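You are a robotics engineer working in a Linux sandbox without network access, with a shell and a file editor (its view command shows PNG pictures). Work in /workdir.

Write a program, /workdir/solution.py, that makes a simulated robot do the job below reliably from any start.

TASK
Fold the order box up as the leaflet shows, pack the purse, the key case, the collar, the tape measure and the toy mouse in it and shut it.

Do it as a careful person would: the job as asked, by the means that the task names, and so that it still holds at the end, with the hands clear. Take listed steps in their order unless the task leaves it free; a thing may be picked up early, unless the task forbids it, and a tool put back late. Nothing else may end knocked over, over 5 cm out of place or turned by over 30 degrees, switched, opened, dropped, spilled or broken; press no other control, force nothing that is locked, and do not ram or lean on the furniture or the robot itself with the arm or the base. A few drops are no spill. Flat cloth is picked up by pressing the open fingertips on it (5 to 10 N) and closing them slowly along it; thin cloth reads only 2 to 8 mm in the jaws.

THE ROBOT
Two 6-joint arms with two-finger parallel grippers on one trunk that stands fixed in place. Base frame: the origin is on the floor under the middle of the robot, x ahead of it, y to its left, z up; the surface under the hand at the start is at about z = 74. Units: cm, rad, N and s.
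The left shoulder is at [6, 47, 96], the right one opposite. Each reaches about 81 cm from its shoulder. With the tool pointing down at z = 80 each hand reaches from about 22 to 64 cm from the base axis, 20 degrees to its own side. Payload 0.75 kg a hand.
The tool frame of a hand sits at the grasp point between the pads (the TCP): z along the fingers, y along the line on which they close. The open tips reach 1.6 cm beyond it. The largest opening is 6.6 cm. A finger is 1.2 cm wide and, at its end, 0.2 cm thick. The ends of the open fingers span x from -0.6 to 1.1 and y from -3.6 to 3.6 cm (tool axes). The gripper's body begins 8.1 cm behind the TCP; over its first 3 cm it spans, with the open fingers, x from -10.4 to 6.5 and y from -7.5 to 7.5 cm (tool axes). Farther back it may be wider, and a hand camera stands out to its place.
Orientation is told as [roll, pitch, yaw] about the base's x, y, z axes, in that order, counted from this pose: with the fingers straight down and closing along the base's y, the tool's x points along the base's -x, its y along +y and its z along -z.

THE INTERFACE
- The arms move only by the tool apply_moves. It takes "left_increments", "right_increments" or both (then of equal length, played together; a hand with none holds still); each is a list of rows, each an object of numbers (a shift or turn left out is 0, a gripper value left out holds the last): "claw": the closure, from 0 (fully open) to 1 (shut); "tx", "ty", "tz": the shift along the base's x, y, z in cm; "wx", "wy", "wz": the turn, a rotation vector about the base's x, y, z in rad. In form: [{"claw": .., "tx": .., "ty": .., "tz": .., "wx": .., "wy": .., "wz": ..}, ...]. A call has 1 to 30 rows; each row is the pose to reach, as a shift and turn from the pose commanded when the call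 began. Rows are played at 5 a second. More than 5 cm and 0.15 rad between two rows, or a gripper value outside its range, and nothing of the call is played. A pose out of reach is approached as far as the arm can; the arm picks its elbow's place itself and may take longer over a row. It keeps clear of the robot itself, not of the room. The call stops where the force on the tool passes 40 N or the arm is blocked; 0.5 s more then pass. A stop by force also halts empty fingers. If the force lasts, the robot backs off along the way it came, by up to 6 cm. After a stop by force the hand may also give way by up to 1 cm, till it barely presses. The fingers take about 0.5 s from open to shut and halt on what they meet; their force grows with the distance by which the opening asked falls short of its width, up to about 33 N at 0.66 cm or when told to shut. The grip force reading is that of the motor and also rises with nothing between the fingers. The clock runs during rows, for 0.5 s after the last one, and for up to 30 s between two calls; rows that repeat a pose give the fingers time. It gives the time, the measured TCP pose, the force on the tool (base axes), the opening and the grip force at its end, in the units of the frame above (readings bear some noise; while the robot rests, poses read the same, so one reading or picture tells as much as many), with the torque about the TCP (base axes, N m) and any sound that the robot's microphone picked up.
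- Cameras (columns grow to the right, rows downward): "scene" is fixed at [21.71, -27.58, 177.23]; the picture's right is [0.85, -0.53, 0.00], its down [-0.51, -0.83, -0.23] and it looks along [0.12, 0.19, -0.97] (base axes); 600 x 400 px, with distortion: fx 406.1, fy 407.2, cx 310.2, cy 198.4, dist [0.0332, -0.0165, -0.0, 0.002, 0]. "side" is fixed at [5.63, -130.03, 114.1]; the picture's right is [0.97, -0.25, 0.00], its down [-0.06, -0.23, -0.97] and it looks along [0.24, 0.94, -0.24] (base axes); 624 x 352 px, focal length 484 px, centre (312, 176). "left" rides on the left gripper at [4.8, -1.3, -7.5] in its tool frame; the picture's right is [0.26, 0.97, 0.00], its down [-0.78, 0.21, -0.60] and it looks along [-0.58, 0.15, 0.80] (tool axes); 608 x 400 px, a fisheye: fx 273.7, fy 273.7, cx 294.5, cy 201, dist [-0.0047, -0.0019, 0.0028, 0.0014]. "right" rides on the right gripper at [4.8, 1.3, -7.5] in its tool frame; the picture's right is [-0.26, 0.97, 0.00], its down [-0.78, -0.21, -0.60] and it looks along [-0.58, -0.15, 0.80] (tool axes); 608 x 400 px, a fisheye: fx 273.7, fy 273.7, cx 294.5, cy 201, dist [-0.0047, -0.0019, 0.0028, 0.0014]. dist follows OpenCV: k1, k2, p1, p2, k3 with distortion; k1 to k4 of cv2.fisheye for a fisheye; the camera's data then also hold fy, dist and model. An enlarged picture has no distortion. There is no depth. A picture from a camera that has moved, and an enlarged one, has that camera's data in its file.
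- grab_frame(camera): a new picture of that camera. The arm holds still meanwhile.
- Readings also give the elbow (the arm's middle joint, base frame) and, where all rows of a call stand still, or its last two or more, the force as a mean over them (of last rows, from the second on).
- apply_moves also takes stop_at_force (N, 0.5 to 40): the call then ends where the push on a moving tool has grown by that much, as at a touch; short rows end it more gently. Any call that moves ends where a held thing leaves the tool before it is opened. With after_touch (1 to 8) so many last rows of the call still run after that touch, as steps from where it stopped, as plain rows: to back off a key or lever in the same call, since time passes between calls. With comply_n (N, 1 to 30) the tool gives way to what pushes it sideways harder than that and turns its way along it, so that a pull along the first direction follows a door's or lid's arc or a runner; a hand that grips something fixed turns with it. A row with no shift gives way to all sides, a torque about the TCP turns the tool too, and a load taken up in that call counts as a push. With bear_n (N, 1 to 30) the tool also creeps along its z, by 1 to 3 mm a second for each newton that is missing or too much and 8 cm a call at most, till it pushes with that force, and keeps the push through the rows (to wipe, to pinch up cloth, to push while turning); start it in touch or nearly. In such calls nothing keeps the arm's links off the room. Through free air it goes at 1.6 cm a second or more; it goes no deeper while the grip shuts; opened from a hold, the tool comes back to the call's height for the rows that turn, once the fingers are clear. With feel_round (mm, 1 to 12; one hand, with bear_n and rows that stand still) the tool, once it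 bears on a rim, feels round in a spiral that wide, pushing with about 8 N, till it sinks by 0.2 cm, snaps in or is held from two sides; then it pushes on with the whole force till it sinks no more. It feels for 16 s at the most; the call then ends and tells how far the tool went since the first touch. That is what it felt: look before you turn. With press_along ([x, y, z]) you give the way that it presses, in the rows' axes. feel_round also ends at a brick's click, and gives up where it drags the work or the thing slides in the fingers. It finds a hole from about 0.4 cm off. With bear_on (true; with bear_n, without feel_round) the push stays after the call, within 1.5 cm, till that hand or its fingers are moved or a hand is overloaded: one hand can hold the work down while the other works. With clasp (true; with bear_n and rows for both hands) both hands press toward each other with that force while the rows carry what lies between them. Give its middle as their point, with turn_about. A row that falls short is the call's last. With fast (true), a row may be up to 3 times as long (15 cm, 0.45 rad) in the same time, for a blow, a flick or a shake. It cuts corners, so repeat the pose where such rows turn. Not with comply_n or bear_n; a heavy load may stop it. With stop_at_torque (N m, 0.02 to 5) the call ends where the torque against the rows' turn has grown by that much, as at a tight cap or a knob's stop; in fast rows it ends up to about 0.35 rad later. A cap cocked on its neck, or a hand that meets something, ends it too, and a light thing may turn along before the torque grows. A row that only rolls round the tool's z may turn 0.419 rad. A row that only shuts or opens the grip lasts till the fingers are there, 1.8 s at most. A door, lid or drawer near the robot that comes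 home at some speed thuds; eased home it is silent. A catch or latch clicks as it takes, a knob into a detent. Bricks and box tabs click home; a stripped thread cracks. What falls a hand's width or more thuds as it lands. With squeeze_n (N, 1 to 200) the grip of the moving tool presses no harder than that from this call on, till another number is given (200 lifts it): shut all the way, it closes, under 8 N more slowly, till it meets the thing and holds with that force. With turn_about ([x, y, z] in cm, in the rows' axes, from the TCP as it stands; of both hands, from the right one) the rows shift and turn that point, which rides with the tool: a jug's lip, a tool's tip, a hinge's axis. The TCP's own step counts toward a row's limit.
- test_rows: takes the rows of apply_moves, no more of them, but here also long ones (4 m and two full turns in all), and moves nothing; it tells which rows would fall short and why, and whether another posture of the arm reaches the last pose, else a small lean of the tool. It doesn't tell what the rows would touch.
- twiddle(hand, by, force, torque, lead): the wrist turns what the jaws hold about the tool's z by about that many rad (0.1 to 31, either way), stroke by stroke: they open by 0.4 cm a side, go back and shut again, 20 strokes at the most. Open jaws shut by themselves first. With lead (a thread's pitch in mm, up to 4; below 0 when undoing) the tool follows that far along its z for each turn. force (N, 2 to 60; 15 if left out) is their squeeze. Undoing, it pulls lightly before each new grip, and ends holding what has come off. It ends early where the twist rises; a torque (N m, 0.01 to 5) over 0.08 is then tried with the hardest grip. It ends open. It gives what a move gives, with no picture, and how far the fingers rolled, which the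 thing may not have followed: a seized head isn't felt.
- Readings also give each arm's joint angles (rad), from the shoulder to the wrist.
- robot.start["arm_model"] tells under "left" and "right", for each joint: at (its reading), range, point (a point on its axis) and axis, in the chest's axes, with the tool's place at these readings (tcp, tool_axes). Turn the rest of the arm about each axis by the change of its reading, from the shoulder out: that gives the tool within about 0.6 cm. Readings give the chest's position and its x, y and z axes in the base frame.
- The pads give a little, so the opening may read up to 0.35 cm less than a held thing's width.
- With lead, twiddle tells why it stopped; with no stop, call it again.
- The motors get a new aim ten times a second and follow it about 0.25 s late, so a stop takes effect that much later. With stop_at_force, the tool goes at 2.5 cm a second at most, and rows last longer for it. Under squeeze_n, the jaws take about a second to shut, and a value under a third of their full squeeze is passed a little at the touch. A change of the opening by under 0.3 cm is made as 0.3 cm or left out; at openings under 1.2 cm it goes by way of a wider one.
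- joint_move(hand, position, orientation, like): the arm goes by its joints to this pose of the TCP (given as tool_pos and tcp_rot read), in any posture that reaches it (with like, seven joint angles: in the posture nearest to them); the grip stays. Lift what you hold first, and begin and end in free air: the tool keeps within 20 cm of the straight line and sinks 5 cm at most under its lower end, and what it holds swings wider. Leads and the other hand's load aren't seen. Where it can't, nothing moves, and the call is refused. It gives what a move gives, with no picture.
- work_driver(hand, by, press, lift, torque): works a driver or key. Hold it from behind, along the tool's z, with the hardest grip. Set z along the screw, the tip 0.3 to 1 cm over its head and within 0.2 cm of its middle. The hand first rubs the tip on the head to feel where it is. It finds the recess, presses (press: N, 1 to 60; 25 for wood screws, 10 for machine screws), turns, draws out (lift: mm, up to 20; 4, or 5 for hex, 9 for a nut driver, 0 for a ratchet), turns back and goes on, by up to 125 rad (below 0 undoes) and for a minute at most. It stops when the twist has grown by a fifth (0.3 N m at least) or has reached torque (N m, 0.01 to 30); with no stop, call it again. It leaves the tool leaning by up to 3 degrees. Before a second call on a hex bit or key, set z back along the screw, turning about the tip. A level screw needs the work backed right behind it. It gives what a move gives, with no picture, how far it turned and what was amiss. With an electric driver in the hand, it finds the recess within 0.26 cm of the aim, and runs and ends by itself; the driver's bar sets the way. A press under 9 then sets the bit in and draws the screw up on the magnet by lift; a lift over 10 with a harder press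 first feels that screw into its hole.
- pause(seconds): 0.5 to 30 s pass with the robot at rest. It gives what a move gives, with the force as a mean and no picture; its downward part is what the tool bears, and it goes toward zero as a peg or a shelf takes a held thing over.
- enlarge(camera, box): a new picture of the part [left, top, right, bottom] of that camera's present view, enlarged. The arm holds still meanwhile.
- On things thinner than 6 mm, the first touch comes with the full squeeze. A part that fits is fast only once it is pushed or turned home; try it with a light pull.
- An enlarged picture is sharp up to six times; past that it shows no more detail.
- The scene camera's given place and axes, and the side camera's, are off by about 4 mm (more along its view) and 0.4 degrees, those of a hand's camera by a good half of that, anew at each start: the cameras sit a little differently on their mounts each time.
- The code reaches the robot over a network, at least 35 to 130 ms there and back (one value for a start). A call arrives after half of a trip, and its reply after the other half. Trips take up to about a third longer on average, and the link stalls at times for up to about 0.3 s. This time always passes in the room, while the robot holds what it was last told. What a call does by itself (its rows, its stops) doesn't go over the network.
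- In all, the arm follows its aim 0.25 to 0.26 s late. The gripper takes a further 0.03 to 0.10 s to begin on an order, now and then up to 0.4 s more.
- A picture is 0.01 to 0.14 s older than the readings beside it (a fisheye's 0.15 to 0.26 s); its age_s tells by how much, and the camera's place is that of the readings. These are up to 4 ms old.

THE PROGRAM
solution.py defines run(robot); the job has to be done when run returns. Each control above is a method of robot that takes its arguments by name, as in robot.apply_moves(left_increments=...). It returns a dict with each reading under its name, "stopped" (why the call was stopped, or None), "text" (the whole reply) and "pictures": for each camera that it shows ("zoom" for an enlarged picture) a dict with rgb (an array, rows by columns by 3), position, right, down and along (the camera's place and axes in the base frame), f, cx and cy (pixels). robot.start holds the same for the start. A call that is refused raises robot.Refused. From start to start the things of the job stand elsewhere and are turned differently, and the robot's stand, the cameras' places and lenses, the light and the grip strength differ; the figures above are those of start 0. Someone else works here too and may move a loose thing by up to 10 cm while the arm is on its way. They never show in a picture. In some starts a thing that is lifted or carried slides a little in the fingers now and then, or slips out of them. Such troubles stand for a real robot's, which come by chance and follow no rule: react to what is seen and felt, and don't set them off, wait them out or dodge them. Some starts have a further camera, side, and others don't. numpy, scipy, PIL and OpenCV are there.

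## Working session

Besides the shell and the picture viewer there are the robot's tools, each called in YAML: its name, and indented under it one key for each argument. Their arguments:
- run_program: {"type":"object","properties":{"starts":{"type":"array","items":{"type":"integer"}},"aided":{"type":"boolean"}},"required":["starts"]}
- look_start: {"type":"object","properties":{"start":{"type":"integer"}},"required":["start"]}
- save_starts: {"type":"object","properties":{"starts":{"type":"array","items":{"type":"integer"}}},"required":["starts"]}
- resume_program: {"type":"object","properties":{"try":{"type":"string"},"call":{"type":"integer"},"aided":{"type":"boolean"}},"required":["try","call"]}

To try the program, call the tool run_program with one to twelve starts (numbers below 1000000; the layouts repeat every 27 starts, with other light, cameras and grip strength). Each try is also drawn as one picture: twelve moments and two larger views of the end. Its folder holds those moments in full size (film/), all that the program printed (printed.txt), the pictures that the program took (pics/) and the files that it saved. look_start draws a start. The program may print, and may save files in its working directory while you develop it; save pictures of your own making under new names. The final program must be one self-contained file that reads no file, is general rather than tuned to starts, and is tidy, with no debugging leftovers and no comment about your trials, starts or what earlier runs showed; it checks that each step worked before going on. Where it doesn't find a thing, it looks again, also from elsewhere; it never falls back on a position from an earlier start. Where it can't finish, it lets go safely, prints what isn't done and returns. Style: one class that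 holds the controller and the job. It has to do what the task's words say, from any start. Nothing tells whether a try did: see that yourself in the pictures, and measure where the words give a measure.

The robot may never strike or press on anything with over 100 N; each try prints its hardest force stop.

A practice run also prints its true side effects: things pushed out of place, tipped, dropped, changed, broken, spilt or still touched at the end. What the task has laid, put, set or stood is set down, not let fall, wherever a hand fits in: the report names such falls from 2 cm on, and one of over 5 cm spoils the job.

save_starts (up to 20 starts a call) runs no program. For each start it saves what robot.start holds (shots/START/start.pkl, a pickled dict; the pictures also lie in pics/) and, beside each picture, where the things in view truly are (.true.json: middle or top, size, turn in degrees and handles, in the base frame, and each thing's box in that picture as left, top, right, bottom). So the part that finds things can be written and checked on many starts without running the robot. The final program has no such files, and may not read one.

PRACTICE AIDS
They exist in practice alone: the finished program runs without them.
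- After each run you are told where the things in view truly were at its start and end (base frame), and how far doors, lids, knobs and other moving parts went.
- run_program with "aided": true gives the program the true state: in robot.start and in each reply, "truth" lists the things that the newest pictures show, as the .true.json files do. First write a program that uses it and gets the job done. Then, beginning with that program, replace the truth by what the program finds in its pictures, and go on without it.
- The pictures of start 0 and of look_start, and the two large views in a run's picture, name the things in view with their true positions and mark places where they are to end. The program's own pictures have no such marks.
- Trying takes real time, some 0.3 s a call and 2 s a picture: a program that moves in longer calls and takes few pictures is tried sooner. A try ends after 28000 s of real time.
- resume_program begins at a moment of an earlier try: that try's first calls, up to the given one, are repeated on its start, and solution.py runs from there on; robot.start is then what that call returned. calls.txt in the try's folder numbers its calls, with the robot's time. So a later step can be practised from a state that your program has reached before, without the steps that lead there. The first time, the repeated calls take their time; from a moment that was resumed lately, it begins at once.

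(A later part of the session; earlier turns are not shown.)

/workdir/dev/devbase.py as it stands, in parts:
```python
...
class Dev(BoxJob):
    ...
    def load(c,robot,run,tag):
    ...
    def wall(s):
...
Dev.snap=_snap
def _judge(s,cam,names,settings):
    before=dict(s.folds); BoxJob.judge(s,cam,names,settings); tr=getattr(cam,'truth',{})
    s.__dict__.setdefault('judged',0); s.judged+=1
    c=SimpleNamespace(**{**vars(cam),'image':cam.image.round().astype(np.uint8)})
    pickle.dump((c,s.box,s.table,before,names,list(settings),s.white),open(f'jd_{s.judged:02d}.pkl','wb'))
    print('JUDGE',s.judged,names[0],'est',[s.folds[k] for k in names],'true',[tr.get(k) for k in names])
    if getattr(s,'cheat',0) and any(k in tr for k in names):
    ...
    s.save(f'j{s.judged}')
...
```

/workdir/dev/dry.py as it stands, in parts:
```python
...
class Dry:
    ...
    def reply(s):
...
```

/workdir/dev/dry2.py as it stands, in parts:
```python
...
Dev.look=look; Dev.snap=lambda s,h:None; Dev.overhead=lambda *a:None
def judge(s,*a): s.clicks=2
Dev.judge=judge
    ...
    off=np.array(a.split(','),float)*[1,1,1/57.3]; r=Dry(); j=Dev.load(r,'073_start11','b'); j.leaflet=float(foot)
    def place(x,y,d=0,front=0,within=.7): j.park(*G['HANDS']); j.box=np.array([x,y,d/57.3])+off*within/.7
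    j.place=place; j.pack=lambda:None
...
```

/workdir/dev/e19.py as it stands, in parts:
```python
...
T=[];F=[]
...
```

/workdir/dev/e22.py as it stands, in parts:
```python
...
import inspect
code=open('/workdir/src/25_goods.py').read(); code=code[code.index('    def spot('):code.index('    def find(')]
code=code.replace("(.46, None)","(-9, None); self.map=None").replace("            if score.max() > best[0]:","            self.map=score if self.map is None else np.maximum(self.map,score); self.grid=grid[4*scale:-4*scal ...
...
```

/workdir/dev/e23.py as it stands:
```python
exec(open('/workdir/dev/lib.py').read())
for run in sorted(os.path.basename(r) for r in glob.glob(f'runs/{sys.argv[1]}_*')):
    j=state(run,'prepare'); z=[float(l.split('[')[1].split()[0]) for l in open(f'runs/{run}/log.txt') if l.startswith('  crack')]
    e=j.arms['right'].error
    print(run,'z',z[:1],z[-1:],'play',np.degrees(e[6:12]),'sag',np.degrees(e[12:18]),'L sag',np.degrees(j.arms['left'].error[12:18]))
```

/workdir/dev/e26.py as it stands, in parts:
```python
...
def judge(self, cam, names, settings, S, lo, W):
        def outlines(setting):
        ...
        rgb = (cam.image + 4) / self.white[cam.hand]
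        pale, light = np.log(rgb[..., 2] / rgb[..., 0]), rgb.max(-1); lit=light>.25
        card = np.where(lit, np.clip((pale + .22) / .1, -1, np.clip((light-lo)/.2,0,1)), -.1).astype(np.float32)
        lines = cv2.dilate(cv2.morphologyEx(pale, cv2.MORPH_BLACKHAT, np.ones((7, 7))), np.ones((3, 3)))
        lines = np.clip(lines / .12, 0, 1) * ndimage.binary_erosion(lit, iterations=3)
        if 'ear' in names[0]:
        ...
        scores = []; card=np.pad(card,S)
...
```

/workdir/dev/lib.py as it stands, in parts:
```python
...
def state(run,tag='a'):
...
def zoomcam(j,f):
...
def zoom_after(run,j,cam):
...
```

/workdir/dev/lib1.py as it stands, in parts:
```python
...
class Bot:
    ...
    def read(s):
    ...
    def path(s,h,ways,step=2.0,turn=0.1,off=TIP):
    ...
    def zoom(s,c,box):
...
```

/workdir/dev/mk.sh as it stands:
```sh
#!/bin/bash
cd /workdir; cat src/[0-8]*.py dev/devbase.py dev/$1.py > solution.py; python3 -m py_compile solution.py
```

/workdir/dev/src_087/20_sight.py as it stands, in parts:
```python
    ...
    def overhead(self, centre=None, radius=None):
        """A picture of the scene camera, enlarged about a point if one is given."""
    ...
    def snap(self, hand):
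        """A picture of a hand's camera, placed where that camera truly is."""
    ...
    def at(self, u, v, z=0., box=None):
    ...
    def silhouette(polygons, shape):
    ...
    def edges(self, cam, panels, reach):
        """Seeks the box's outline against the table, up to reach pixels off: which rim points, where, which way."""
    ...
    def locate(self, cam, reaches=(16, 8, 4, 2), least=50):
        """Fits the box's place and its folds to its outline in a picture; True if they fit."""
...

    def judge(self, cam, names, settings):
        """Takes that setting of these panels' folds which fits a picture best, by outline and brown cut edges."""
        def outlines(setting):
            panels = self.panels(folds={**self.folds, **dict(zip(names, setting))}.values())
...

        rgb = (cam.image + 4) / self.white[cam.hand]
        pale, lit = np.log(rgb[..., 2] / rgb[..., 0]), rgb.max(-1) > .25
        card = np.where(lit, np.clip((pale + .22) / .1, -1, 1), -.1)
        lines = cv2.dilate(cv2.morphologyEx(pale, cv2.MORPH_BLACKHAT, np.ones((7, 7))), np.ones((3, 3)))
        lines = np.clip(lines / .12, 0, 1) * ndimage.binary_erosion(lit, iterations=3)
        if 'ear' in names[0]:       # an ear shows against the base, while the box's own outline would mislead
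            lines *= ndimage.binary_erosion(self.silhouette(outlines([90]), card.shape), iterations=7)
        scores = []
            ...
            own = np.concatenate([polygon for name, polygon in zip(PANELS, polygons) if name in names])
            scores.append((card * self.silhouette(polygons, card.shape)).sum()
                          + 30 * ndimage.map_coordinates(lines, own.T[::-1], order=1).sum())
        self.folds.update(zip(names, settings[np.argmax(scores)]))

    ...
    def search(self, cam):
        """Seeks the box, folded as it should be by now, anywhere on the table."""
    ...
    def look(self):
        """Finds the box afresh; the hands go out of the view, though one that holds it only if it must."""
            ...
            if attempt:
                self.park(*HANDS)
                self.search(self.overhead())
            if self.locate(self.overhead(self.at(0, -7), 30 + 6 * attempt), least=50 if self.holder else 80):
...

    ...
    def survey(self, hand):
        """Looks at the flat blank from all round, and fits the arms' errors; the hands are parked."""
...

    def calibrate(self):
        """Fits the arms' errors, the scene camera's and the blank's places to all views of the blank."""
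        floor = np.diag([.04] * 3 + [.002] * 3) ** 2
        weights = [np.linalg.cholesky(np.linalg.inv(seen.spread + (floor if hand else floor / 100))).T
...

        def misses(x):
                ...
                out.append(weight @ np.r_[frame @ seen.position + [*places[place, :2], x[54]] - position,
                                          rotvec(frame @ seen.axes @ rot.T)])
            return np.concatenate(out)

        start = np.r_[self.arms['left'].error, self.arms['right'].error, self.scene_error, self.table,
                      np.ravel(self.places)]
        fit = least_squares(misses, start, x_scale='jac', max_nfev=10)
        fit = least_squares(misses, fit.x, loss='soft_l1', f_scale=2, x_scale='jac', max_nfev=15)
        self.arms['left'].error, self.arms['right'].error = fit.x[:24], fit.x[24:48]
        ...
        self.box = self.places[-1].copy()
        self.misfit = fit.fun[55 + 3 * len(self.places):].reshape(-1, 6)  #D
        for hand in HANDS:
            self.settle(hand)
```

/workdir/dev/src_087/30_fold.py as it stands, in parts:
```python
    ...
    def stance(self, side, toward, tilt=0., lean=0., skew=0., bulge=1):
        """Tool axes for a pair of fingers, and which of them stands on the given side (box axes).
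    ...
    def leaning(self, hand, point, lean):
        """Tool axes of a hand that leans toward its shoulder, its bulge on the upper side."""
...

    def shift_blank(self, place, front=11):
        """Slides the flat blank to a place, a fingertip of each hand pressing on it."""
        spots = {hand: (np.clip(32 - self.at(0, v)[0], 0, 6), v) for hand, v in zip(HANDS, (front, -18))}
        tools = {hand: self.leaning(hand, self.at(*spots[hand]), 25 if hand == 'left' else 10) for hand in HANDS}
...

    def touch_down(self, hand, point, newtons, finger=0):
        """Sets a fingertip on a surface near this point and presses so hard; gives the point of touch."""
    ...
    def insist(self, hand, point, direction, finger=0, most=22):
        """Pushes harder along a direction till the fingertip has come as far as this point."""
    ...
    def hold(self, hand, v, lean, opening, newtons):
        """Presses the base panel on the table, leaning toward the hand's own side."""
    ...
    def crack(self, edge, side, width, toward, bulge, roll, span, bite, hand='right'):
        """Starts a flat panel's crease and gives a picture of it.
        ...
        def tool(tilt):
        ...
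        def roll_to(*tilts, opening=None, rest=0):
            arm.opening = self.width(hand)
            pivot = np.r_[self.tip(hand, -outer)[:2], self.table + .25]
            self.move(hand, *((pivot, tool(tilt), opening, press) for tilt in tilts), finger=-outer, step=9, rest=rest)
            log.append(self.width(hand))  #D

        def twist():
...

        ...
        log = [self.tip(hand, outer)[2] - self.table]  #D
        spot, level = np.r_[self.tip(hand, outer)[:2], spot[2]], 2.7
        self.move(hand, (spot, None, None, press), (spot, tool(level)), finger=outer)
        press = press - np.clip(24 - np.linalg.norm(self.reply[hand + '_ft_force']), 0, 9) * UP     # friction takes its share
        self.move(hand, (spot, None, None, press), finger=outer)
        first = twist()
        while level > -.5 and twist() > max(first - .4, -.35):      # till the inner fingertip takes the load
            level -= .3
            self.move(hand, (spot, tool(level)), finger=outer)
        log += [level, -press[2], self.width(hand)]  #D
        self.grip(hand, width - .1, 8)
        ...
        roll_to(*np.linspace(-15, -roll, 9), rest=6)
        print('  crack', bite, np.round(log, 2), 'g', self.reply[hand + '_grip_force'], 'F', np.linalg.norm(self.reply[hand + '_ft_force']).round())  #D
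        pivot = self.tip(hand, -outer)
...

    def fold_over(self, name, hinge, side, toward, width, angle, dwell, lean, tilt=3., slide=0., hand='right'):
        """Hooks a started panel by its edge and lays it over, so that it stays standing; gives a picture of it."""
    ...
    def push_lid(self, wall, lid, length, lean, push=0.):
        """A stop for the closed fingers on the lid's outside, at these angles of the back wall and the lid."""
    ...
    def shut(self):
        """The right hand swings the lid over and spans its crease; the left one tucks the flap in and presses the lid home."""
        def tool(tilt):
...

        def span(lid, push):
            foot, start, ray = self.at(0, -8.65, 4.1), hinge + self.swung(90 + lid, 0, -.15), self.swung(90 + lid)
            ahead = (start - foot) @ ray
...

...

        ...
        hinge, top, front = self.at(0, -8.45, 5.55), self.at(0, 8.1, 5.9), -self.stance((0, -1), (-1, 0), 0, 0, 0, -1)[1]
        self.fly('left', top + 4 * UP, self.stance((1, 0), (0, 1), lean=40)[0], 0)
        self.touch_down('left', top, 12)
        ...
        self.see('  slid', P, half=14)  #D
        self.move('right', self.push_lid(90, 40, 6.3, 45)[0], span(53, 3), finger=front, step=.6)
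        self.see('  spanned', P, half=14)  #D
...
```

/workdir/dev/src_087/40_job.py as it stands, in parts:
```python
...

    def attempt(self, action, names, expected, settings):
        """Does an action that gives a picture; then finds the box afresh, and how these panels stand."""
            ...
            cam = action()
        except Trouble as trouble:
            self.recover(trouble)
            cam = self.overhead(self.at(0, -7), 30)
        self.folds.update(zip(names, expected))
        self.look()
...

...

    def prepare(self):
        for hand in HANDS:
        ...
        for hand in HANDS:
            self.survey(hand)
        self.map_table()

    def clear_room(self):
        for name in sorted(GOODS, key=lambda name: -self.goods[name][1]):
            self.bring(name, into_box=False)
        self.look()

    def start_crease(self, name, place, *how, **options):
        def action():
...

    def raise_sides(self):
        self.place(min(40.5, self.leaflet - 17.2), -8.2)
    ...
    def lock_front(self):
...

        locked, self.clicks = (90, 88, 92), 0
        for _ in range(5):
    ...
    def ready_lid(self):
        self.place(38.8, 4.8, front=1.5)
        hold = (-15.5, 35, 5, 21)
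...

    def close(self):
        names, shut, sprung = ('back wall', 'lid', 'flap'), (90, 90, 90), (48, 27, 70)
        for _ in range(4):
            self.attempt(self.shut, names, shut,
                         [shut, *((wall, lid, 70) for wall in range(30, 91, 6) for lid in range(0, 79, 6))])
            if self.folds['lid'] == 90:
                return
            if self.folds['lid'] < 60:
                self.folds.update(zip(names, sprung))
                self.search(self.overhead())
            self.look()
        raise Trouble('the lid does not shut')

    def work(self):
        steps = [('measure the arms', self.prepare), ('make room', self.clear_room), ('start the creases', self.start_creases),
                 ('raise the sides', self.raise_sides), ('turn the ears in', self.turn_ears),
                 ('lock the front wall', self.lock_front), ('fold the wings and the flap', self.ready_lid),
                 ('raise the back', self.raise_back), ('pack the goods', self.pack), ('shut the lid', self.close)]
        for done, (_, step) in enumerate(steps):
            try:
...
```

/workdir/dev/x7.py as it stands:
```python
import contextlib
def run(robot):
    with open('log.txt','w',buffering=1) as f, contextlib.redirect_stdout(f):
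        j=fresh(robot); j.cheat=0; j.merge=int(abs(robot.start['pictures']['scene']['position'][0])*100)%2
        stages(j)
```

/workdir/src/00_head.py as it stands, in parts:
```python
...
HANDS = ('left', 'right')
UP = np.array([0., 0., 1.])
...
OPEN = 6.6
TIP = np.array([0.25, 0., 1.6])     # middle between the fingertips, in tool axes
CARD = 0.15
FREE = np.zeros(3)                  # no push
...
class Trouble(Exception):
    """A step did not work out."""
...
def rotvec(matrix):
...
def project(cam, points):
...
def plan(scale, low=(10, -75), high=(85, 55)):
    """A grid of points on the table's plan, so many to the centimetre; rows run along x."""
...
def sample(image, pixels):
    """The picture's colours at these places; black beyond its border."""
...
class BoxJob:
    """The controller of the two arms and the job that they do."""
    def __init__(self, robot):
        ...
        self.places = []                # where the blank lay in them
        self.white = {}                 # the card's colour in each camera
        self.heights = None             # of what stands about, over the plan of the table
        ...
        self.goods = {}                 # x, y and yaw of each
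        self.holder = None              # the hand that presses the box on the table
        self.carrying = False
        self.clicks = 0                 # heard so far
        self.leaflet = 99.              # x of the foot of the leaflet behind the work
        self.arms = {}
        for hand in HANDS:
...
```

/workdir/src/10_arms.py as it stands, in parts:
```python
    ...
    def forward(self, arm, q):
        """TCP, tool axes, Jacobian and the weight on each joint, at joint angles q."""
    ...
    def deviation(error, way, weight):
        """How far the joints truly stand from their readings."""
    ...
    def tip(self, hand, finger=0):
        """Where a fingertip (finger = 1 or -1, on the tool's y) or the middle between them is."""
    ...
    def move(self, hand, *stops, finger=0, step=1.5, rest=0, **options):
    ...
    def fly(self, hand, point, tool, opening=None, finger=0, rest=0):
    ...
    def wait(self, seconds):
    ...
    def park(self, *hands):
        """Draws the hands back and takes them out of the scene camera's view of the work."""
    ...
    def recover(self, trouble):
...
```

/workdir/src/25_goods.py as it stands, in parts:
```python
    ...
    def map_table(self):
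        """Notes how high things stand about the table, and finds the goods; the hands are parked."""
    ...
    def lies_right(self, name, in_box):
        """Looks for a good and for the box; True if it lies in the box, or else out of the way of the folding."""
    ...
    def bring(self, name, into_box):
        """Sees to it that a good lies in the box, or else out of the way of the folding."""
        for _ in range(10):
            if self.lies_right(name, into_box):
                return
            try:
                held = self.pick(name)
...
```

```bash
cd /workdir; cat > dev/e27.py <<'E'
import glob,re,sys,numpy as np
rows=[]
for f in sorted(glob.glob(f'runs/{sys.argv[1]}_*/log.txt')):
    L=open(f).read().split('\n'); box=None
    for i,l in enumerate(L):
        if l.startswith('look'): 
            box=np.array(re.search(r'\[([^]]*)\]',l)[1].split(),float)
        if l.startswith('  crack'):
            nxt=next(x for x in L[i:] if x.startswith('look')); b=np.array(re.search(r'\[([^]]*)\]',nxt)[1].split(),float)
            J=next(x for x in L[i:] if x.startswith('JUDGE')); name=' '.join(J.split()[2:J.split().index('est')]); tr=J.split('true')[1].strip(' []')
            rows.append((name,f.split('/')[1][9:],re.sub(' +',' ',l[8:]),(b-box).round(1),tr))
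for n in sorted({r[0] for r in rows}):
    if len(sys.argv)>2 and n not in sys.argv[2].split(','): continue
    print('##',n)
    for r in rows:
        if r[0]==n: print(r[1].rjust(2),r[4].rjust(5),r[2],r[3])
E
python3 dev/e27.py 087; python3 dev/e23.py 087
```

```text
## far wall
 1   0.1 10 [-0.52 2.4 25.52 6.2 5.26 5.73 5.73 5.23 5.11 5.07 5.03] g 0.0 F 10.0 [-3.1 -0.4  0.4]
 1   0.1 13 [-0.56 2.4 24.72 6.28 5.5 6.01 5.97 5.26 5.11 5.07 5.03] g 0.0 F 14.0 [-3.2 -0.4  0.8]
 1   0.2 8 [-0.47 0.3 24.46 6.2 5.38 5.81 5.89 5.26 5.15 5.11 5.07] g 0.1 F 14.0 [-2.9 -0.5  0.3]
 1   0.1 10 [-0.58 2.4 24.96 6.2 5.5 5.93 6.01 5.26 5.03 4.99 4.95] g 0.1 F 15.0 [-3.7 -0.6  1.3]
 1   0.2 13 [-0.55 0.6 22.58 6.24 6.16 6.51 6.47 6.16 5.46 5.42 5.11] g 0.0 F 14.0 [-3.7 -0.4 -0.1]
 1   8.7 8 [-0.5 0.6 25.09 6.24 5.93 6.36 6.32 5.93 5.89 5.73 5.03] g 0.1 F 13.0 [-3.9 -0.5 -0.4]
 1  19.6 10 [-0.51 0.3 22. 6.28 6.04 6.4 6.36 5.97 5.5 5.23 5.15] g 1.6 F 11.0 [-3.5 -0.4 -0.5]
13   9.7 10 [-0.15 0.9 23.23 6.26 6.23 6.58 6.54 6.23 6.19 6.12 5.18] g 0.1 F 15.0 [-2.4 -0.3 -0.3]
19  13.0 13 [-0.22 1.5 23.62 6.28 5.97 6.36 6.36 5.77 5.58 5.54 5.42] g 3.7 F 17.0 [-2.  -0.3 -0.4]
20  12.8 10 [-0.07 0.9 23.72 6.22 6.14 6.59 6.55 6.14 6.1 5.59 5.44] g 4.2 F 14.0 [-2.1 -0.2 -0.3]
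22  12.5 13 [ 0.11 0.9 22.94 6.25 6.21 6.6 6.6 6.19 5.56 5.31 5.26] g 2.9 F 18.0 [-1.1  0.  -0.4]
25  12.0 13 [-0.09 0.3 22. 6.25 6.22 6.59 6.55 6.22 5.44 5.4 5.33] g 4.1 F 15.0 [-1.8 -0.1 -0.6]
26  12.4 10 [-0.25 1.2 22. 6.32 6.26 6.51 6.51 6.19 6.17 5.88 5.3 ] g 4.2 F 13.0 [-1.8 -0.4 -0.9]
 4   5.4 13 [-0.05 0.6 23.22 6.2 5.96 6.36 6.31 5.96 5.53 5.52 5.12] g 0.0 F 15.0 [-1.9 -0.2 -0.4]
 5  11.0 10 [ 0.13 0.9 22. 6.23 6.18 6.6 6.55 6.15 6.12 6.09 4.99] g 0.2 F 12.0 [-2.  -0.1 -0.8]
 6   2.9 13 [-0.02 1.2 26.12 6.2 6.17 6.54 6.54 6.14 6.11 5.05 4.96] g 0.1 F 16.0 [-1.5 -0.1  0. ]
 6  14.7 10 [-0.13 1.5 22.6 6.32 5.42 5.8 5.83 5.42 5.39 5.36 5.27] g 4.1 F 13.0 [-1.7 -0.1 -1. ]
 8  12.6 10 [ 0.06 0.9 22.16 6.27 6.24 6.58 6.57 6.18 6.17 6.1 5.31] g 4.0 F 16.0 [-2.  -0.3 -0.3]
## far wing
 1   0.3 10 [-0.34 2.1 28.58 5.85 4.45 4.8 4.8 4.45 4.41 4.37 4.37] g 0.1 F 8.0 [-2.3  0.5 -6. ]
 1   0.2 13 [-0.38 2.4 31. 5.73 4.56 4.88 4.99 4.45 4.21 4.21 4.13] g 0.1 F 11.0 [-1.7  0.4 -6. ]
13   0.8 10 [-0.14 2.4 30.08 5.74 4.58 5. 4.97 4.58 4.55 4.23 4.13] g 0.0 F 11.0 [-0.6  0.1 -2.8]
13   0.3 13 [-0.11 1.5 26.81 5.77 5.71 6.12 6.12 5.63 5.6 4.27 4.13] g 0.0 F 12.0 [-0.7  0.2 -2.2]
13  15.8 8 [-0.11 1.2 30.26 5.74 5.67 6.12 6.12 5.81 5.63 5.56 5.25] g 6.4 F 10.0 [-0.9  0.  -1.7]
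19   9.9 13 [ 0.01 2.4 26.58 5.77 4.72 5.15 5.07 4.6 4.56 4.52 4.13] g 0.0 F 9.0 [-0.6  0.2 -2. ]
20  10.1 10 [-0.05 1.5 30.67 5.74 5.7 6.18 6.18 5.7 5.66 5.59 4.4 ] g 0.0 F 12.0 [-0.7  0.2 -2.6]
22   3.5 13 [ 0.06 1.8 26.69 5.72 5.54 6.07 5.96 5.22 5.2 5.15 4.18] g 0.1 F 11.0 [-0.4  0.2 -1.6]
22   2.5 10 [ 0.08 2.4 30.22 5.78 4.57 5.11 4.99 4.48 4.43 4.28 4.19] g 0.0 F 12.0 [-0.6  0.3 -1.8]
22  18.6 8 [ 0.05 1.2 28.56 5.74 5.71 6.14 6.14 5.99 5.67 5.6 5.27] g 5.1 F 13.0 [-0.5  0.1 -0.3]
25   0.3 13 [-0.1 2.4 28.18 5.74 4.62 5.03 5.03 4.48 4.22 4.22 4.18] g 0.0 F 10.0 [-1.4  0.  -2.3]
25  12.7 10 [-0.1 0.9 27.23 5.85 5.77 6.14 6.14 5.77 5.77 5.7 4.22] g 0.1 F 8.0 [-1.2  0.3 -2.9]
26   0.3 10 [-0.21 2.4 26.6 5.75 4.52 4.9 4.88 4.45 4.32 4.23 4.22] g 0.2 F 10.0 [-0.8  0.2 -2.1]
26   0.5 13 [-0.23 1.5 26.16 5.87 5.76 6.15 6.1 5.51 5.49 4.45 4.42] g 0.0 F 10.0 [-0.9  0.2 -2.1]
26  14.6 8 [-0.19 1.2 24.77 5.75 5.71 6.12 6.1 5.97 5.71 5.63 4.35] g 0.0 F 5.0 [-1.1  0.4 -2.4]
 4  12.1 13 [ 0. 2.1 28.3 5.81 4.68 5.17 5.17 4.61 4.55 4.54 4.48] g 5.5 F 12.0 [-1.1  0.1 -2.4]
 5  12.7 10 [ 0.07 1.8 27.91 5.77 5.31 5.71 5.71 5.25 5.22 5.19 4.21] g 0.0 F 7.0 [-1.2  0.1 -1.9]
 6  12.2 13 [ 0.12 2.4 27.61 5.8 5.24 5.7 5.67 4.87 4.84 4.65 4.59] g 5.0 F 10.0 [-0.5  0.1 -0.6]
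 8  14.2 10 [ 0.04 1.2 27.13 5.87 5.8 6.21 6.18 5.82 5.79 5.71 4.42] g 0.0 F 6.0 [-1.1  0.2 -2.3]
## flap
13  11.8 10 [-0.09 1.8 26.04 5.74 5.49 5.92 5.92 4.72 4.41 4.41 4.41] g 3.6 F 30.0 [ 0.1  0.5 -0.5]
19   0.8 13 [ 0.03 1.8 22.43 5.73 5.23 5.69 5.69 5.19 4.52 4.33 4.13] g 0.0 F 28.0 [ 0.1  0.2 -0. ]
19   0.3 10 [ 0.04 1.5 22. 5.58 5.03 5.46 5.42 4.99 4.33 4.21 4.06] g 0.0 F 27.0 [0.1 0.7 0.1]
19  14.2 8 [ 0.06 1.5 22.28 5.58 5.15 5.66 5.62 5.34 5.15 5.07 4.95] g 7.2 F 29.0 [ 0.1 -0.1  0.2]
20  11.9 10 [-0.04 1.8 31. 5.77 5. 5.51 5.48 4.77 4.59 4.55 4.51] g 3.8 F 32.0 [ 0.   0.2 -0.2]
22  13.0 13 [-0. 1.2 22. 5.71 5.17 5.63 5.6 5.15 5.13 5.08 4.61] g 7.4 F 29.0 [0.1 0.6 0.4]
25  13.7 13 [-0.15 1.8 31. 5.7 5.62 6.03 5.99 5.62 5.59 5.51 4.66] g 8.9 F 26.0 [0.1 0.2 0.1]
26  15.6 10 [-0.09 1.8 25.8 5.71 5.46 5.93 5.93 5.44 5.41 5.34 5.15] g 8.2 F 26.0 [ 0.1 -0.1  0.2]
 4  13.5 13 [-0.1 1.5 31. 5.68 5.6 6.09 6.08 5.59 5.57 5.5 4.69] g 8.4 F 27.0 [0.  0.2 0. ]
 5  15.6 10 [ 0.02 1.5 22.7 5.63 5.37 5.77 5.77 5.37 5.34 5.28 5.13] g 8.4 F 28.0 [0.1 0.1 0.3]
 6   0.4 13 [ 0.17 1.2 22. 5.67 5.61 6.01 6.01 5.15 4.34 4.25 4.12] g 0.0 F 29.0 [0.  1.  0.1]
 6   0.6 10 [ 0.17 1.8 22. 5.74 5.64 6.11 6.08 5.67 4.53 4.19 4.03] g 0.0 F 31.0 [0.4 0.6 0.2]
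 6   0.4 8 [ 0.14 1.8 22. 5.74 5.52 5.92 5.89 5.27 4.46 4.25 4.12] g 0.1 F 27.0 [ 0.   0.9 -0.1]
 6   1.2 13 [ 0.16 1.5 22. 5.67 5.55 6.01 6.01 5.52 4.5 4.31 4.19] g 0.0 F 29.0 [ 0.4  0.8 -0.4]
 8  14.6 10 [-0.06 1.5 27.72 5.74 5.21 5.69 5.69 5.4 5.17 5.13 4.99] g 8.3 F 28.0 [0.1 0.1 0.2]
## inner wall
 1   1.3 10 [-0.77 2.4 25.3 6.12 5.23 5.69 5.73 5.26 5.11 4.99 4.95] g 0.1 F 10.0 [-0.  -3.1  1.4]
 1  10.9 13 [-0.68 1.2 25.81 6.12 5.81 6.16 6.2 5.66 5.5 5.46 5.03] g 0.1 F 13.0 [-0.4 -3.8  1.4]
 1  16.8 8 [-0.67 2.1 25.46 6.16 5.26 5.62 5.62 5.23 5.11 5.11 5.03] g 0.0 F 11.0 [-0.2 -2.8  1.5]
13  11.2 10 [-0.15 1.2 22. 6.12 5.53 5.98 5.98 5.53 5.53 5.49 5.25] g 4.3 F 9.0 [ 0.  -1.9  0.6]
19   4.0 13 [-0.43 2.1 25.07 6.16 5.26 5.62 5.62 5.3 5.23 5.23 4.91] g 0.0 F 13.0 [ 0.  -2.   1.1]
19  13.6 10 [-0.41 1.2 22. 6.12 6.08 6.4 6.4 6.08 6.04 5.38 5.11] g 3.7 F 11.0 [ 0.1 -2.2  1.9]
20  11.6 10 [-0.21 1.2 26.28 6.1 6.07 6.51 6.51 6.03 6.03 5.96 5.25] g 4.2 F 15.0 [ 0.1 -2.   1.1]
22  11.4 13 [ 0.1 1.2 22. 6.19 6.14 6.55 6.52 6.01 5.99 5.38 5.31] g 3.5 F 14.0 [-0.  -1.6  0.3]
25  11.8 13 [-0.18 0.6 22. 6.14 6.1 6.51 6.47 6.1 5.44 5.37 5.25] g 4.8 F 11.0 [ 0.2 -1.6  1. ]
26  11.5 10 [-0.12 0.6 22. 6.15 6.14 6.54 6.53 6.12 6.1 5.3 5.2 ] g 5.0 F 12.0 [-0.  -2.   1.1]
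 4   0.7 13 [-0.04 2.4 24.65 6.15 5.33 5.77 5.68 5.18 5. 4.98 4.93] g 0.0 F 14.0 [ 0.  -0.9  0.3]
 4  11.0 10 [ 0.03 0.9 22.35 6.13 6.1 6.52 6.5 6.1 6.08 6.02 5.17] g 5.7 F 14.0 [ 0.2 -1.4  1.2]
 5  11.3 10 [ 0.2 1.2 23.5 6.09 6. 6.41 6.38 6. 5.97 5.92 5.31] g 6.7 F 15.0 [ 0.  -0.4  0.4]
 6   0.8 13 [-0.22 2.4 25.85 6.14 5.27 5.67 5.67 5.12 5.02 4.99 4.93] g 0.0 F 13.0 [ 0.  -1.1  0.9]
 6   0.7 10 [-0.18 2.4 26.98 6.11 5.39 5.86 5.83 5.18 5.02 4.96 4.9 ] g 0.1 F 15.0 [-0.1 -1.   0.3]
 6   9.5 8 [-0.23 0.9 24.44 6.11 6.08 6.54 6.57 6.04 6.01 5.95 5.27] g 4.9 F 15.0 [-0.  -1.3  1. ]
 8  10.7 10 [-0.04 1.5 22.4 6.22 6.19 6.55 6.54 6.13 6.1 5.82 5.29] g 4.8 F 14.0 [ 0.2 -1.6  1.3]
## near wall
 1  15.7 10 [-0.37 1.5 31. 6.2 6.16 6.59 6.59 6.04 5.93 5.89 5.58] g 7.7 F 32.0 [-0.3 -0.4  0.4]
13  13.2 10 [-0.1 1.5 25.91 6.16 5.63 6.12 6.12 5.35 5.32 5.28 5.21] g 3.8 F 32.0 [ 0.4  0.  -0.4]
19   0.3 13 [-0.14 1.8 25.12 6.24 5.58 6.04 5.93 5.26 5.26 5.03 4.84] g 0.1 F 29.0 [-0.   0.1 -0.1]
19  13.1 10 [-0.13 1.5 22.78 6.2 5.54 6.04 6.04 5.46 5.23 5.23 5.19] g 3.0 F 29.0 [ 0.3 -0.1 -0.1]
20  14.1 10 [-0.06 1.5 22. 6.1 5.74 6.29 6.22 5.51 5.48 5.44 5.37] g 5.1 F 28.0 [ 0.6  0.1 -0.4]
22  13.7 13 [ 0.01 1.5 23.91 6.14 5.56 6.07 6.05 5.36 5.36 5.33 5.27] g 3.3 F 32.0 [ 0.3  0.  -0.1]
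25  14.2 13 [-0.18 2.1 26.81 6.22 5.62 6.14 6.1 5.4 5.37 5.33 5.25] g 3.0 F 30.0 [-0.1 -0.   0.6]
26  13.7 10 [-0.04 1.5 22. 6.14 5.59 6.04 6.02 5.37 5.36 5.34 5.27] g 3.3 F 28.0 [ 0.3 -0.  -0. ]
 4  13.0 13 [-0.07 1.8 22.88 6.29 5.78 6.15 6.15 5.49 5.31 5.29 5.24] g 3.5 F 28.0 [ 0.2  0.1 -0.1]
 5  14.0 10 [ 0.03 1.8 22. 6.23 5.51 5.94 5.92 5.37 5.34 5.31 5.25] g 3.5 F 30.0 [ 0.3  0.1 -0.2]
 6  13.6 13 [-0.04 1.5 24.65 6.23 5.7 6.23 6.2 5.39 5.3 5.27 5.21] g 3.3 F 31.0 [ 0.2  0.  -0.1]
 8  13.9 10 [-0.13 1.8 25.39 6.22 5.62 6.06 6.04 5.42 5.37 5.35 5.28] g 3.9 F 30.0 [ 0.2 -0.   0. ]
## near wing
 1  12.8 10 [-0.05 2.1 31. 5.66 5.5 6.04 6.04 5.03 4.76 4.6 4.56] g 6.0 F 31.0 [-0.3  0.   0.7]
13  12.8 10 [-0.13 1.8 28.08 5.63 5.18 5.74 5.71 4.97 4.58 4.55 4.51] g 5.2 F 33.0 [0.3 0.1 0.2]
19  13.4 13 [ 0.02 1.5 22. 5.58 5.03 5.46 5.42 4.8 4.76 4.72 4.64] g 6.4 F 31.0 [0.5 0.1 0. ]
20   1.0 10 [-0.04 2.4 22. 5.88 4.96 5.51 5.37 4.51 4.48 4.18 3.96] g 0.1 F 27.0 [0.4 0.1 0. ]
20  12.5 13 [-0.01 2.1 22. 5.81 5.25 5.7 5.74 4.77 4.48 4.48 4.44] g 3.3 F 31.0 [0.5 0.2 0.6]
22   0.8 13 [-0.06 1.8 23.25 5.62 4.97 5.47 5.47 4.57 4.27 4.19 4.05] g 0.1 F 28.0 [0.4 0.2 0.9]
22  13.5 10 [-0.02 2.1 24.16 5.76 5.4 5.81 5.78 5.2 4.75 4.72 4.63] g 8.9 F 32.0 [0.3 0.2 0.6]
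25  None 13 [-0.16 2.1 31. 5.66 5.59 6.07 5.99 4.96 4.66 4.66 4.59] g 7.2 F 32.0 [0.3 0.  0.7]
26  None 10 [-0.03 2.4 28.93 5.75 5.07 5.51 5.53 4.52 4.51 4.51 4.06] g 0.0 F 27.0 [0.3 0.2 0.3]
26  13.0 13 [-0.06 2.4 29.52 5.71 5.05 5.51 5.42 4.67 4.64 4.61 4.56] g 4.8 F 33.0 [ 0.1 -0.  -0. ]
 4  13.1 13 [-0.07 2.1 25.24 5.73 5.19 5.64 5.59 4.79 4.65 4.62 4.56] g 4.3 F 31.0 [ 0.3  0.  -0.4]
 5  13.6 10 [-0.05 1.8 24.15 5.71 5.08 5.6 5.6 4.81 4.73 4.7 4.64] g 8.1 F 32.0 [0.4 0.1 0.1]
 6  13.0 13 [ 0.12 1.8 22. 5.58 5.15 5.52 5.55 4.77 4.56 4.53 4.5 ] g 3.1 F 31.0 [ 0.8  0.1 -0.3]
 8  14.1 10 [-0.09 1.2 31. 5.64 5.5 6.04 6.04 5.25 4.96 4.94 4.81] g 7.8 F 34.0 [0.2 0.1 0.8]
087_start1 z [-0.77] [-0.38] play [-0.01 -0.04  0.01  0.01 -0.03 -0.03] sag [-0.    0.47  0.59 -0.02  0.04 -0.  ] L sag [-0.   -0.12  0.45  0.09  0.09  0.  ]
087_start13 z [-0.15] [-0.09] play [ 0.02  0.   -0.01  0.02 -0.01  0.04] sag [-0.    0.13  0.55 -0.15 -0.05 -0.  ] L sag [ 0.   -0.22  0.48  0.09  0.01 -0.  ]
087_start19 z [-0.43] [0.06] play [-0.01  0.    0.02 -0.02 -0.   -0.03] sag [-0.    0.39  0.82 -0.05 -0.01  0.  ] L sag [ 0.   -0.16  0.17 -0.02 -0.08  0.  ]
087_start20 z [-0.21] [-0.04] play [-0.05  0.    0.04  0.   -0.02 -0.08] sag [ 0.   -0.03  0.44 -0.07  0.01  0.  ] L sag [-0.   -0.44  0.29  0.1  -0.03  0.  ]
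087_start22 z [0.1] [-0.0] play [-0.    0.01  0.    0.07  0.01  0.01] sag [ 0.    0.03  0.52  0.08 -0.02  0.  ] L sag [-0.    0.    0.62 -0.11  0.02 -0.  ]
087_start25 z [-0.18] [-0.15] play [-0.04  0.01 -0.02 -0.    0.   -0.05] sag [-0.    0.09  0.44 -0.11  0.   -0.  ] L sag [ 0.    0.41  0.66 -0.01  0.15  0.  ]
087_start26 z [-0.12] [-0.09] play [ 0.04 -0.01 -0.03  0.   -0.04 -0.01] sag [ 0.    0.06  0.89 -0.26 -0.02  0.  ] L sag [-0.    0.16  0.22 -0.01 -0.08 -0.  ]
087_start4 z [-0.04] [-0.1] play [-0.05  0.04 -0.02  0.03 -0.01 -0.09] sag [-0.    0.34  0.44  0.08 -0.03  0.  ] L sag [ 0.    0.43  0.68 -0.05  0.06  0.  ]
087_start5 z [0.2] [0.02] play [ 0.01 -0.01 -0.03  0.01  0.06 -0.06] sag [ 0.   -0.49  0.16  0.01  0.03 -0.  ] L sag [-0.    0.22  0.27  0.11 -0.15 -0.  ]
087_start6 z [-0.22] [0.16] play [-0.02  0.01  0.07  0.03 -0.09 -0.01] sag [0.   0.39 0.37 0.01 0.03 0.  ] L sag [-0.    0.23  0.76 -0.07  0.03  0.  ]
087_start7 z [] [] play [-0.01  0.    0.01  0.   -0.01  0.07] sag [-0.    0.21  0.33  0.02  0.01  0.  ] L sag [ 0.   -0.01  0.31  0.02 -0.06 -0.  ]
087_start8 z [-0.04] [-0.06] play [ 0.02  0.02 -0.03  0.02  0.03 -0.07] sag [ 0.    0.12  0.43 -0.16 -0.07 -0.  ] L sag [-0.   -0.05  0.37 -0.04 -0.12  0.  ]
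```

```bash
cd /workdir; python3 - <<'E'
import re
def sub(f,a,b,n=1):
    s=open(f).read(); assert s.count(a)>=1,(f,a); assert n!=1 or s.count(a)==1,(f,a,s.count(a)); open(f,'w').write(s.replace(a,b))
# ---- judge
sub('src/20_sight.py','''    def judge(self, cam, names, settings):
        """Takes that setting of these panels' folds which fits a picture best, by outline and brown cut edges."""
''','''    def judge(self, cam, names, settings, slack=0):
        """Takes that setting of these panels' folds which fits a picture best, by outline and brown cut edges.

        The outline may lie so many pixels off as slack tells.
        """
''')
sub('src/20_sight.py','''        pale, lit = np.log(rgb[..., 2] / rgb[..., 0]), rgb.max(-1) > .25
        card = np.where(lit, np.clip((pale + .22) / .1, -1, 1), -.1)
''','''        pale, light = np.log(rgb[..., 2] / rgb[..., 0]), rgb.max(-1)
        card = np.where(light > .25, np.clip((pale + .22) / .1, -1, np.clip((light - .4) / .2, 0, 1)), -.1)
        card = np.pad(card, slack).astype(np.float32)
''')
sub('src/20_sight.py','ndimage.binary_erosion(lit, iterations=3)','ndimage.binary_erosion(light > .25, iterations=3)')
sub('src/20_sight.py','self.silhouette(outlines([90]), card.shape)','self.silhouette(outlines([90]), pale.shape)')
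sub('src/20_sight.py','''            scores.append((card * self.silhouette(polygons, card.shape)).sum()
                          + 30 * ndimage.map_coordinates(lines, own.T[::-1], order=1).sum())
''','''            fit = cv2.matchTemplate(card, self.silhouette(polygons, pale.shape).astype(np.float32), cv2.TM_CCORR)
            _, best, _, shift = cv2.minMaxLoc(fit)
            scores.append(best + 30 * ndimage.map_coordinates(lines, (own + shift - slack).T[::-1], order=1).sum())
''')
# ---- touches
sub('src/00_head.py','''        self.white = {} ''','''        self.touches = []               # joint readings of fingertips that press on it
        self.white = {} ''')
sub('src/20_sight.py','''    def calibrate(self):
        """Fits the arms' errors, the scene camera's and the blank's places to all views of the blank."""
''','''    def sound(self, hand):
        """Presses the fingertips on the flat blank here and there, which tells how high they truly are."""
        arm = self.arms[hand]
        for u, v in ((-11, -23), (11, -23), (12, 0), (6, 17), (-6, 17), (-11, 0)):
            distance = np.linalg.norm((self.at(u, v) - arm.point[1])[:2])
            lean = np.clip(1.3 * (distance - 48), 0, 30)
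            spot = self.at(u, v, CARD - .05 + .6 * np.sin(np.radians(lean)))
            if 30 < distance < 70 and spot[0] > 26:
                self.fly(hand, spot + 7 * UP, self.leaning(hand, spot, lean), 0)
                self.touch_down(hand, spot, 13)
                self.touches.append((hand, arm.read.copy(), arm.way.copy(), spot[2] - self.table))
                print('  touch', hand, spot[:2], round(self.tip(hand)[2] - spot[2], 2))  #D
                self.move(hand, (spot + UP, None, None, FREE), spot + 7 * UP, step=2.5)
        self.park(hand)

    def calibrate(self):
        """Fits the arms' errors, the scene camera's and the blank's places to all views and touches of the blank."""
''')
sub('src/20_sight.py','''                                          rotvec(frame @ seen.axes @ rot.T)])
            return np.concatenate(out)
''','''                                          rotvec(frame @ seen.axes @ rot.T)])
            for hand, read, way, height in self.touches:
                arm = self.arms[hand]
                pose = self.forward(arm, read + self.deviation(errors[hand], way, self.forward(arm, read).weight))
                out.append([((pose.tcp + pose.tool @ TIP)[2] - x[54] - height) / .07])
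            return np.concatenate(out)
''')
sub('src/20_sight.py','''        self.misfit = fit.fun[55 + 3 * len(self.places):].reshape(-1, 6)  #D
''','''        print('  calibrated', self.table.round(2), fit.fun[len(fit.fun) - len(self.touches):] * .07, *(arm.error[18:21] for arm in self.arms.values()))  #D
''')
sub('src/40_job.py','''            self.survey(hand)
        self.map_table()
''','''            self.survey(hand)
        for hand in HANDS:
            self.sound(hand)
        self.calibrate()
        self.look()
        self.map_table()
''')
# ---- crack
sub('src/30_fold.py','''            pivot = np.r_[self.tip(hand, -outer)[:2], self.table + .25]
''','''            pivot = np.r_[self.tip(hand, -outer)[:2], spot[2] + CARD]
''')
sub('src/30_fold.py','''        spot, level = np.r_[self.tip(hand, outer)[:2], spot[2]], 2.7
        self.move(hand, (spot, None, None, press), (spot, tool(level)), finger=outer)
        press = press - np.clip(24 - np.linalg.norm(self.reply[hand + '_ft_force']), 0, 9) * UP     # friction takes its share
        self.move(hand, (spot, None, None, press), finger=outer)
        first = twist()
        while level > -.5 and twist() > max(first - .4, -.35):      # till the inner fingertip takes the load
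            level -= .3
            self.move(hand, (spot, tool(level)), finger=outer)
''','''        spot, level = self.tip(hand, outer) + .15 * UP, 2.4
        self.move(hand, (spot, None, None, press), (spot, tool(2.9)), finger=outer)
        press = press - np.clip(24 - np.linalg.norm(self.reply[hand + '_ft_force']), 0, 8) * UP     # friction takes its share
        self.move(hand, (spot, None, None, press), (spot, tool(level)), finger=outer)
        first = twist()
        twists = [first]  #D
        while level > -.5 and twist() > max(first - .4, -.35):      # till the inner fingertip takes the load
            level -= .3
            self.move(hand, (spot, tool(level)), finger=outer)
            twists.append(twist())  #D
''')
sub('src/30_fold.py',"""np.linalg.norm(self.reply[hand + '_ft_force']).round())  #D""","""np.linalg.norm(self.reply[hand + '_ft_force']).round(), np.round(twists, 1))  #D""")
# ---- shut
sub('src/30_fold.py','''        def span(lid, push):
            foot, start, ray = self.at(0, -8.65, 4.1), hinge''','''        def span(lid, push, gap=0.):
            foot, start, ray = self.at(0, -8.65 - gap, 4.1), hinge''')
sub('src/30_fold.py','''self.move('right', self.push_lid(90, 40, 6.3, 45)[0], span(53, 3), finger=front, step=.6)''','''self.move('right', span(38, 3, 1.6), span(53, 3), finger=front, step=.5)''')
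sub('src/30_fold.py','''        self.holder = None
        self.park('right')
        self.fly('left', self.at(0, 17, 12), self.stance((1, 0), (0, 1), lean=25, bulge=-1)[0], OPEN, rest=2)
        return self.snap('left')
''','''
    def press_lid(self, hand='left'):
        """Presses a lid home that stands ajar."""
        self.fly(hand, self.at(0, 5, 13), self.stance((1, 0), (0, 1), lean=20)[0], 0)
        self.move(hand, self.at(0, 6.5, 8), self.at(0, 6.5, 6), (self.at(0, 6.5, 5.6), None, None, -2 * UP), step=.4)
        self.insist(hand, self.at(0, 6.5, 5.6), -UP, most=10)
        self.wait(15)
        self.move(hand, (self.at(0, 6.5, 6.5), None, None, FREE), self.at(0, 9, 14), step=1)

    def lid_is_down(self, hand='left'):
        """Looks at the front: the bright lid has to begin right at the top of the duller wall."""
        self.fly(hand, self.at(0, 17, 12), self.stance((1, 0), (0, 1), lean=25, bulge=-1)[0], OPEN, rest=2)
        cam, grid = self.snap(hand), plan(2.5, (-4, 2.4), (4.1, 10.1))
        self.park(hand)
        light = np.percentile(sample(cam.image, project(cam, self.at(grid[..., 0], grid[..., 1], 5.7)))[..., 1], 75, axis=0)
        bright = light > .75 * light.max()
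        edge = grid[0, bright, 1].max()
        print('  lid', (100 * light / self.white[hand][1]).round().astype(int), edge)  #D
        return light.max() > .6 * self.white[hand][1] and 7.4 < edge < 9.9 and bright[grid[0, :, 1] < edge].all()
''')
sub('src/30_fold.py','''        self.fly('left', top + 4 * UP, self.stance''','''        self.park(*HANDS)
        self.fly('left', top + 4 * UP, self.stance''')
s=open('src/40_job.py').read()
a=s.index('    def close(self):'); b=s.index('    def work(self):')
s=s[:a]+'''    def close(self):
        names, covered = ('back wall', 'lid', 'flap'), False
        for _ in range(4):
            try:
                self.press_lid() if covered else self.shut()
            except Trouble as trouble:
                self.recover(trouble)
            self.park(*HANDS)
            cam = self.overhead(self.at(0, -7), 30)
            covered = not any(self.spot(cam, name, self.goods[name][:2], 6) for name in ('key case', 'purse'))
            self.folds.update(zip(names, (90, 90, 90)))
            if not covered:
                self.judge(cam, names, [(wall, lid, 70) for wall in range(24, 67, 6) for lid in range(6, 49, 6)])
            self.look()
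            if covered and self.lid_is_down():
                return
        raise Trouble('the lid does not shut')

'''+s[b:]
a=s.index('    def attempt('); b=s.index('    def prepare(')
s=s[:a]+'''    def attempt(self, action, names, expected, settings, slack=0):
        """Does an action that gives a picture; then finds the box afresh, and how these panels stand."""
        try:
            cam = action()
        except Trouble as trouble:
            self.recover(trouble)
            cam = self.overhead(self.at(0, -7), 30)
        self.folds.update(zip(names, expected))
        self.look()
        self.judge(cam, names, settings, slack)
        return self.folds[names[0]]

    def bend(self, name, action, expected, least, angles, slack=0):
        """Repeats an action till the panel stands at so many degrees at least."""
        for _ in range(9):
            if self.attempt(action, [name], [expected], [[angle] for angle in angles], slack) >= least:
                return
        raise Trouble(f'the {name} does not fold')

    def place(self, x, y, degrees=0., within=.7):
        """Slides the box till it lies at a place."""
        place = np.array([x, y, np.radians(degrees)])
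        for attempt in range(5):
            if np.abs((self.box - place) * [1, 1, 22]).max() < within + .2 * attempt:
                return
            self.park(*HANDS)
            self.shift_blank(place + (place - self.box) * [0, 0, .35])      # it turns less than the fingers
            self.box = place
            self.look()
        raise Trouble('the box does not slide to its place')

'''+s[b:]
a=s.index('    def start_crease('); b=s.index('    def raise_sides(')
s=s[:a]+'''    def start_crease(self, name):
        def action():
            self.place(*place)
            return self.crack(*how, next(bites))

        near, far, bites = min(45., self.leaflet - 16.5), min(40.5, self.leaflet - 17.2), itertools.cycle((10, 8, 13))
        place, *how = {'inner wall': ((36.7, -15.3, 7), (-2.2, 19.69), (0, 1), 5.39, (1, 0), 1, 39, .72),
                       'near wall': ((near, -13), (-14.53, -4), (-1, 0), 5.43, (0, -1), -1, 33, .8),
                       'near wing': ((near, -13, 0, 1.6), (-13.45, -23), (-1, 0), 4.65, (0, -1), -1, 31, 1.1),
                       'far wall': ((far, -13), (14.53, -5), (1, 0), 5.43, (0, -1), -1, 31, .8),
                       'far wing': ((far, -13, 0, 1.6), (13.45, -23), (1, 0), 4.65, (0, -1), -1, 30, 1.1),
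                       'flap': ((far, -8.2), (0, -34.7), (0, -1), 4.6, (1, 0), 1, 30, 1.1)}[name]
        self.bend(name, action, 12, 7, range(0, 31), slack=3)

    def start_creases(self):
        for name in ('inner wall', 'near wall', 'near wing', 'far wall', 'far wing', 'flap'):
            self.start_crease(name)

    def stand(self, name, hold, expected, least, *how, **options):
        def action():
            if next(tries) and self.folds[name] < 20:       # the fingertip has not got under its edge
                self.folds[name] = 0
                self.start_crease(name)
                self.place(x, y)
            self.hold('left', *hold)
            return self.fold_over(name, *how, **options)

        (x, y, _), tries = self.box, itertools.count()
        self.bend(name, action, expected, least, range(0, 120))

'''+s[b:]
s=s.replace("self.place(38.8, 4.8, front=1.5)","self.place(38.8, 4.8)").replace("locked, self.clicks = (90, 88, 92), 0","locked, self.clicks = (87, 91, 92), 0")
open('src/40_job.py','w').write(s)
sub('src/30_fold.py','''    def shift_blank(self, place, front=11):
        """Slides the flat blank to a place, a fingertip of each hand pressing on it."""
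''','''    def shift_blank(self, place):
        """Slides the blank to a place, a fingertip of each hand pressing on it."""
        front = 1.5 if self.standing else 11 if self.folds['inner wall'] else 16.5
''')
sub('src/25_goods.py','''        for _ in range(10):
            if self.lies_right(name, into_box):
                return
''','''        fallen = False
        for _ in range(10):
            if self.lies_right(name, into_box) and not fallen:
                return
            fallen = False
''')
sub('src/25_goods.py','''            except Trouble as trouble:
                self.recover(trouble)
''','''            except Trouble as trouble:
                fallen = self.carrying
                self.recover(trouble)
''')
sub('dev/devbase.py',"def _judge(s,cam,names,settings):\n    before=dict(s.folds); BoxJob.judge(s,cam,names,settings)","def _judge(s,cam,names,settings,slack=0):\n    before=dict(s.folds); BoxJob.judge(s,cam,names,settings,slack)")
E
grep -n "merge" src/* dev/x7.py; dev/mk.sh x7; sed -n '/def close/,/def work/p' src/40_job.py | head -5
```

```text
dev/x7.py:4:        j=fresh(robot); j.cheat=0; j.merge=int(abs(robot.start['pictures']['scene']['position'][0])*100)%2
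    def close(self):
        names, covered = ('back wall', 'lid', 'flap'), False
        for _ in range(4):
            try:
                self.press_lid() if covered else self.shut()
```

```bash
cd /workdir; sed -i "s/for name in ('key case', 'purse'))/for name in ('tape measure', 'purse'))/" src/40_job.py; sed -i 's/; j.merge=.*//' dev/x7.py; dev/mk.sh x7; cat > dev/e28.py <<'E'
exec(open('/workdir/dev/lib.py').read())
for s in (4,5,8,13,19,20,22,25,26):
    run=f'087_start{s}'; out=[]
    for tag in ('ready_lid','raise_back'):
        j=state(run,tag); n=j.robot.n
        fs=sorted(glob.glob(f'runs/{run}/pics/*zoom.png'),key=lambda f:int(os.path.basename(f).split('_')[0]))
        c=pickle.load(open(f'runs/{run}/jd_{j.judged:02d}.pkl','rb'))[0]; c.image=c.image.astype(np.float32)
        cam=zoomcam(j,zoom_after(run,j,c)); b0=j.box.copy(); r=[]
        for w in ((90,88,92),(87,91,92),(85,93,92)):
            j.box=b0.copy(); j.folds.update(zip(('front wall','wall top','inner wall'),w)); ok=j.locate(cam); r.append(j.box[1]-b0[1])
        out.append(np.round(r,2))
    print(s,*out)
E
python3 dev/e28.py; sed -i 's/def place(x,y,d=0,front=0,within=.7)/def place(x,y,d=0,within=.7)/; s/def judge(s,\*a): s.clicks=2/def judge(s,*a): s.clicks=2\nDev.spot=lambda *a:False; Dev.lid_is_down=lambda s:(s.press_lid(),True)[1]/; s/j.bend=lambda name,\*a:(print(.--.,name),bend(name,\*a))/j.bend=lambda name,*a,**k:(print("--",name),bend(name,*a,**k))/' dev/dry2.py; python3 dev/dry2.py start_creases close 57 0,0,0
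```

```text
4 [-0.03  0.01  0.  ] [-0.08  0.05  0.04]
5 [0.   0.01 0.  ] [-0.01 -0.01 -0.47]
8 [ 0.02 -0.   -0.01] [-0.07 -0.11 -0.27]
13 [ 0.02 -0.03 -0.04] [-0.01 -0.01 -0.03]
19 [-0.03 -0.12 -0.18] [ 0.02  0.01 -0.01]
20 [-0.01  0.   -0.  ] [ 0.02 -0.11 -0.09]
22 [0.09 0.05 0.03] [ 0.   -0.08 -0.11]
25 [ 0.01 -0.13 -0.33] [-0.01 -0.03 -0.06]
26 [-0.01 -0.06 -0.15] [-0.   -0.14 -0.17]
# 0,0,0 t 727
-- inner wall   !! t=37 hands 57.0 table 0.9 platform 3.5 elbow 2.23 ['right']
-- near wall   !! t=68 hands 54.6 table 7.6 platform 1.1 elbow 2.16 ['right']
-- near wall   !! t=70 hands 54.6 table 6.8 platform 1.2 elbow 2.11 ['right']
-- near wall   !! t=260 hands 4.7 table 9.0 platform 1.2 elbow 1.82 ['right']
-- near wing   !! t=503 hands 42.4 table 0.6 platform 12.6 elbow 0.98 ['left']
-- flap   !! t=569 hands 41.9 table 0.6 platform 12.6 elbow 0.99 ['left']
```

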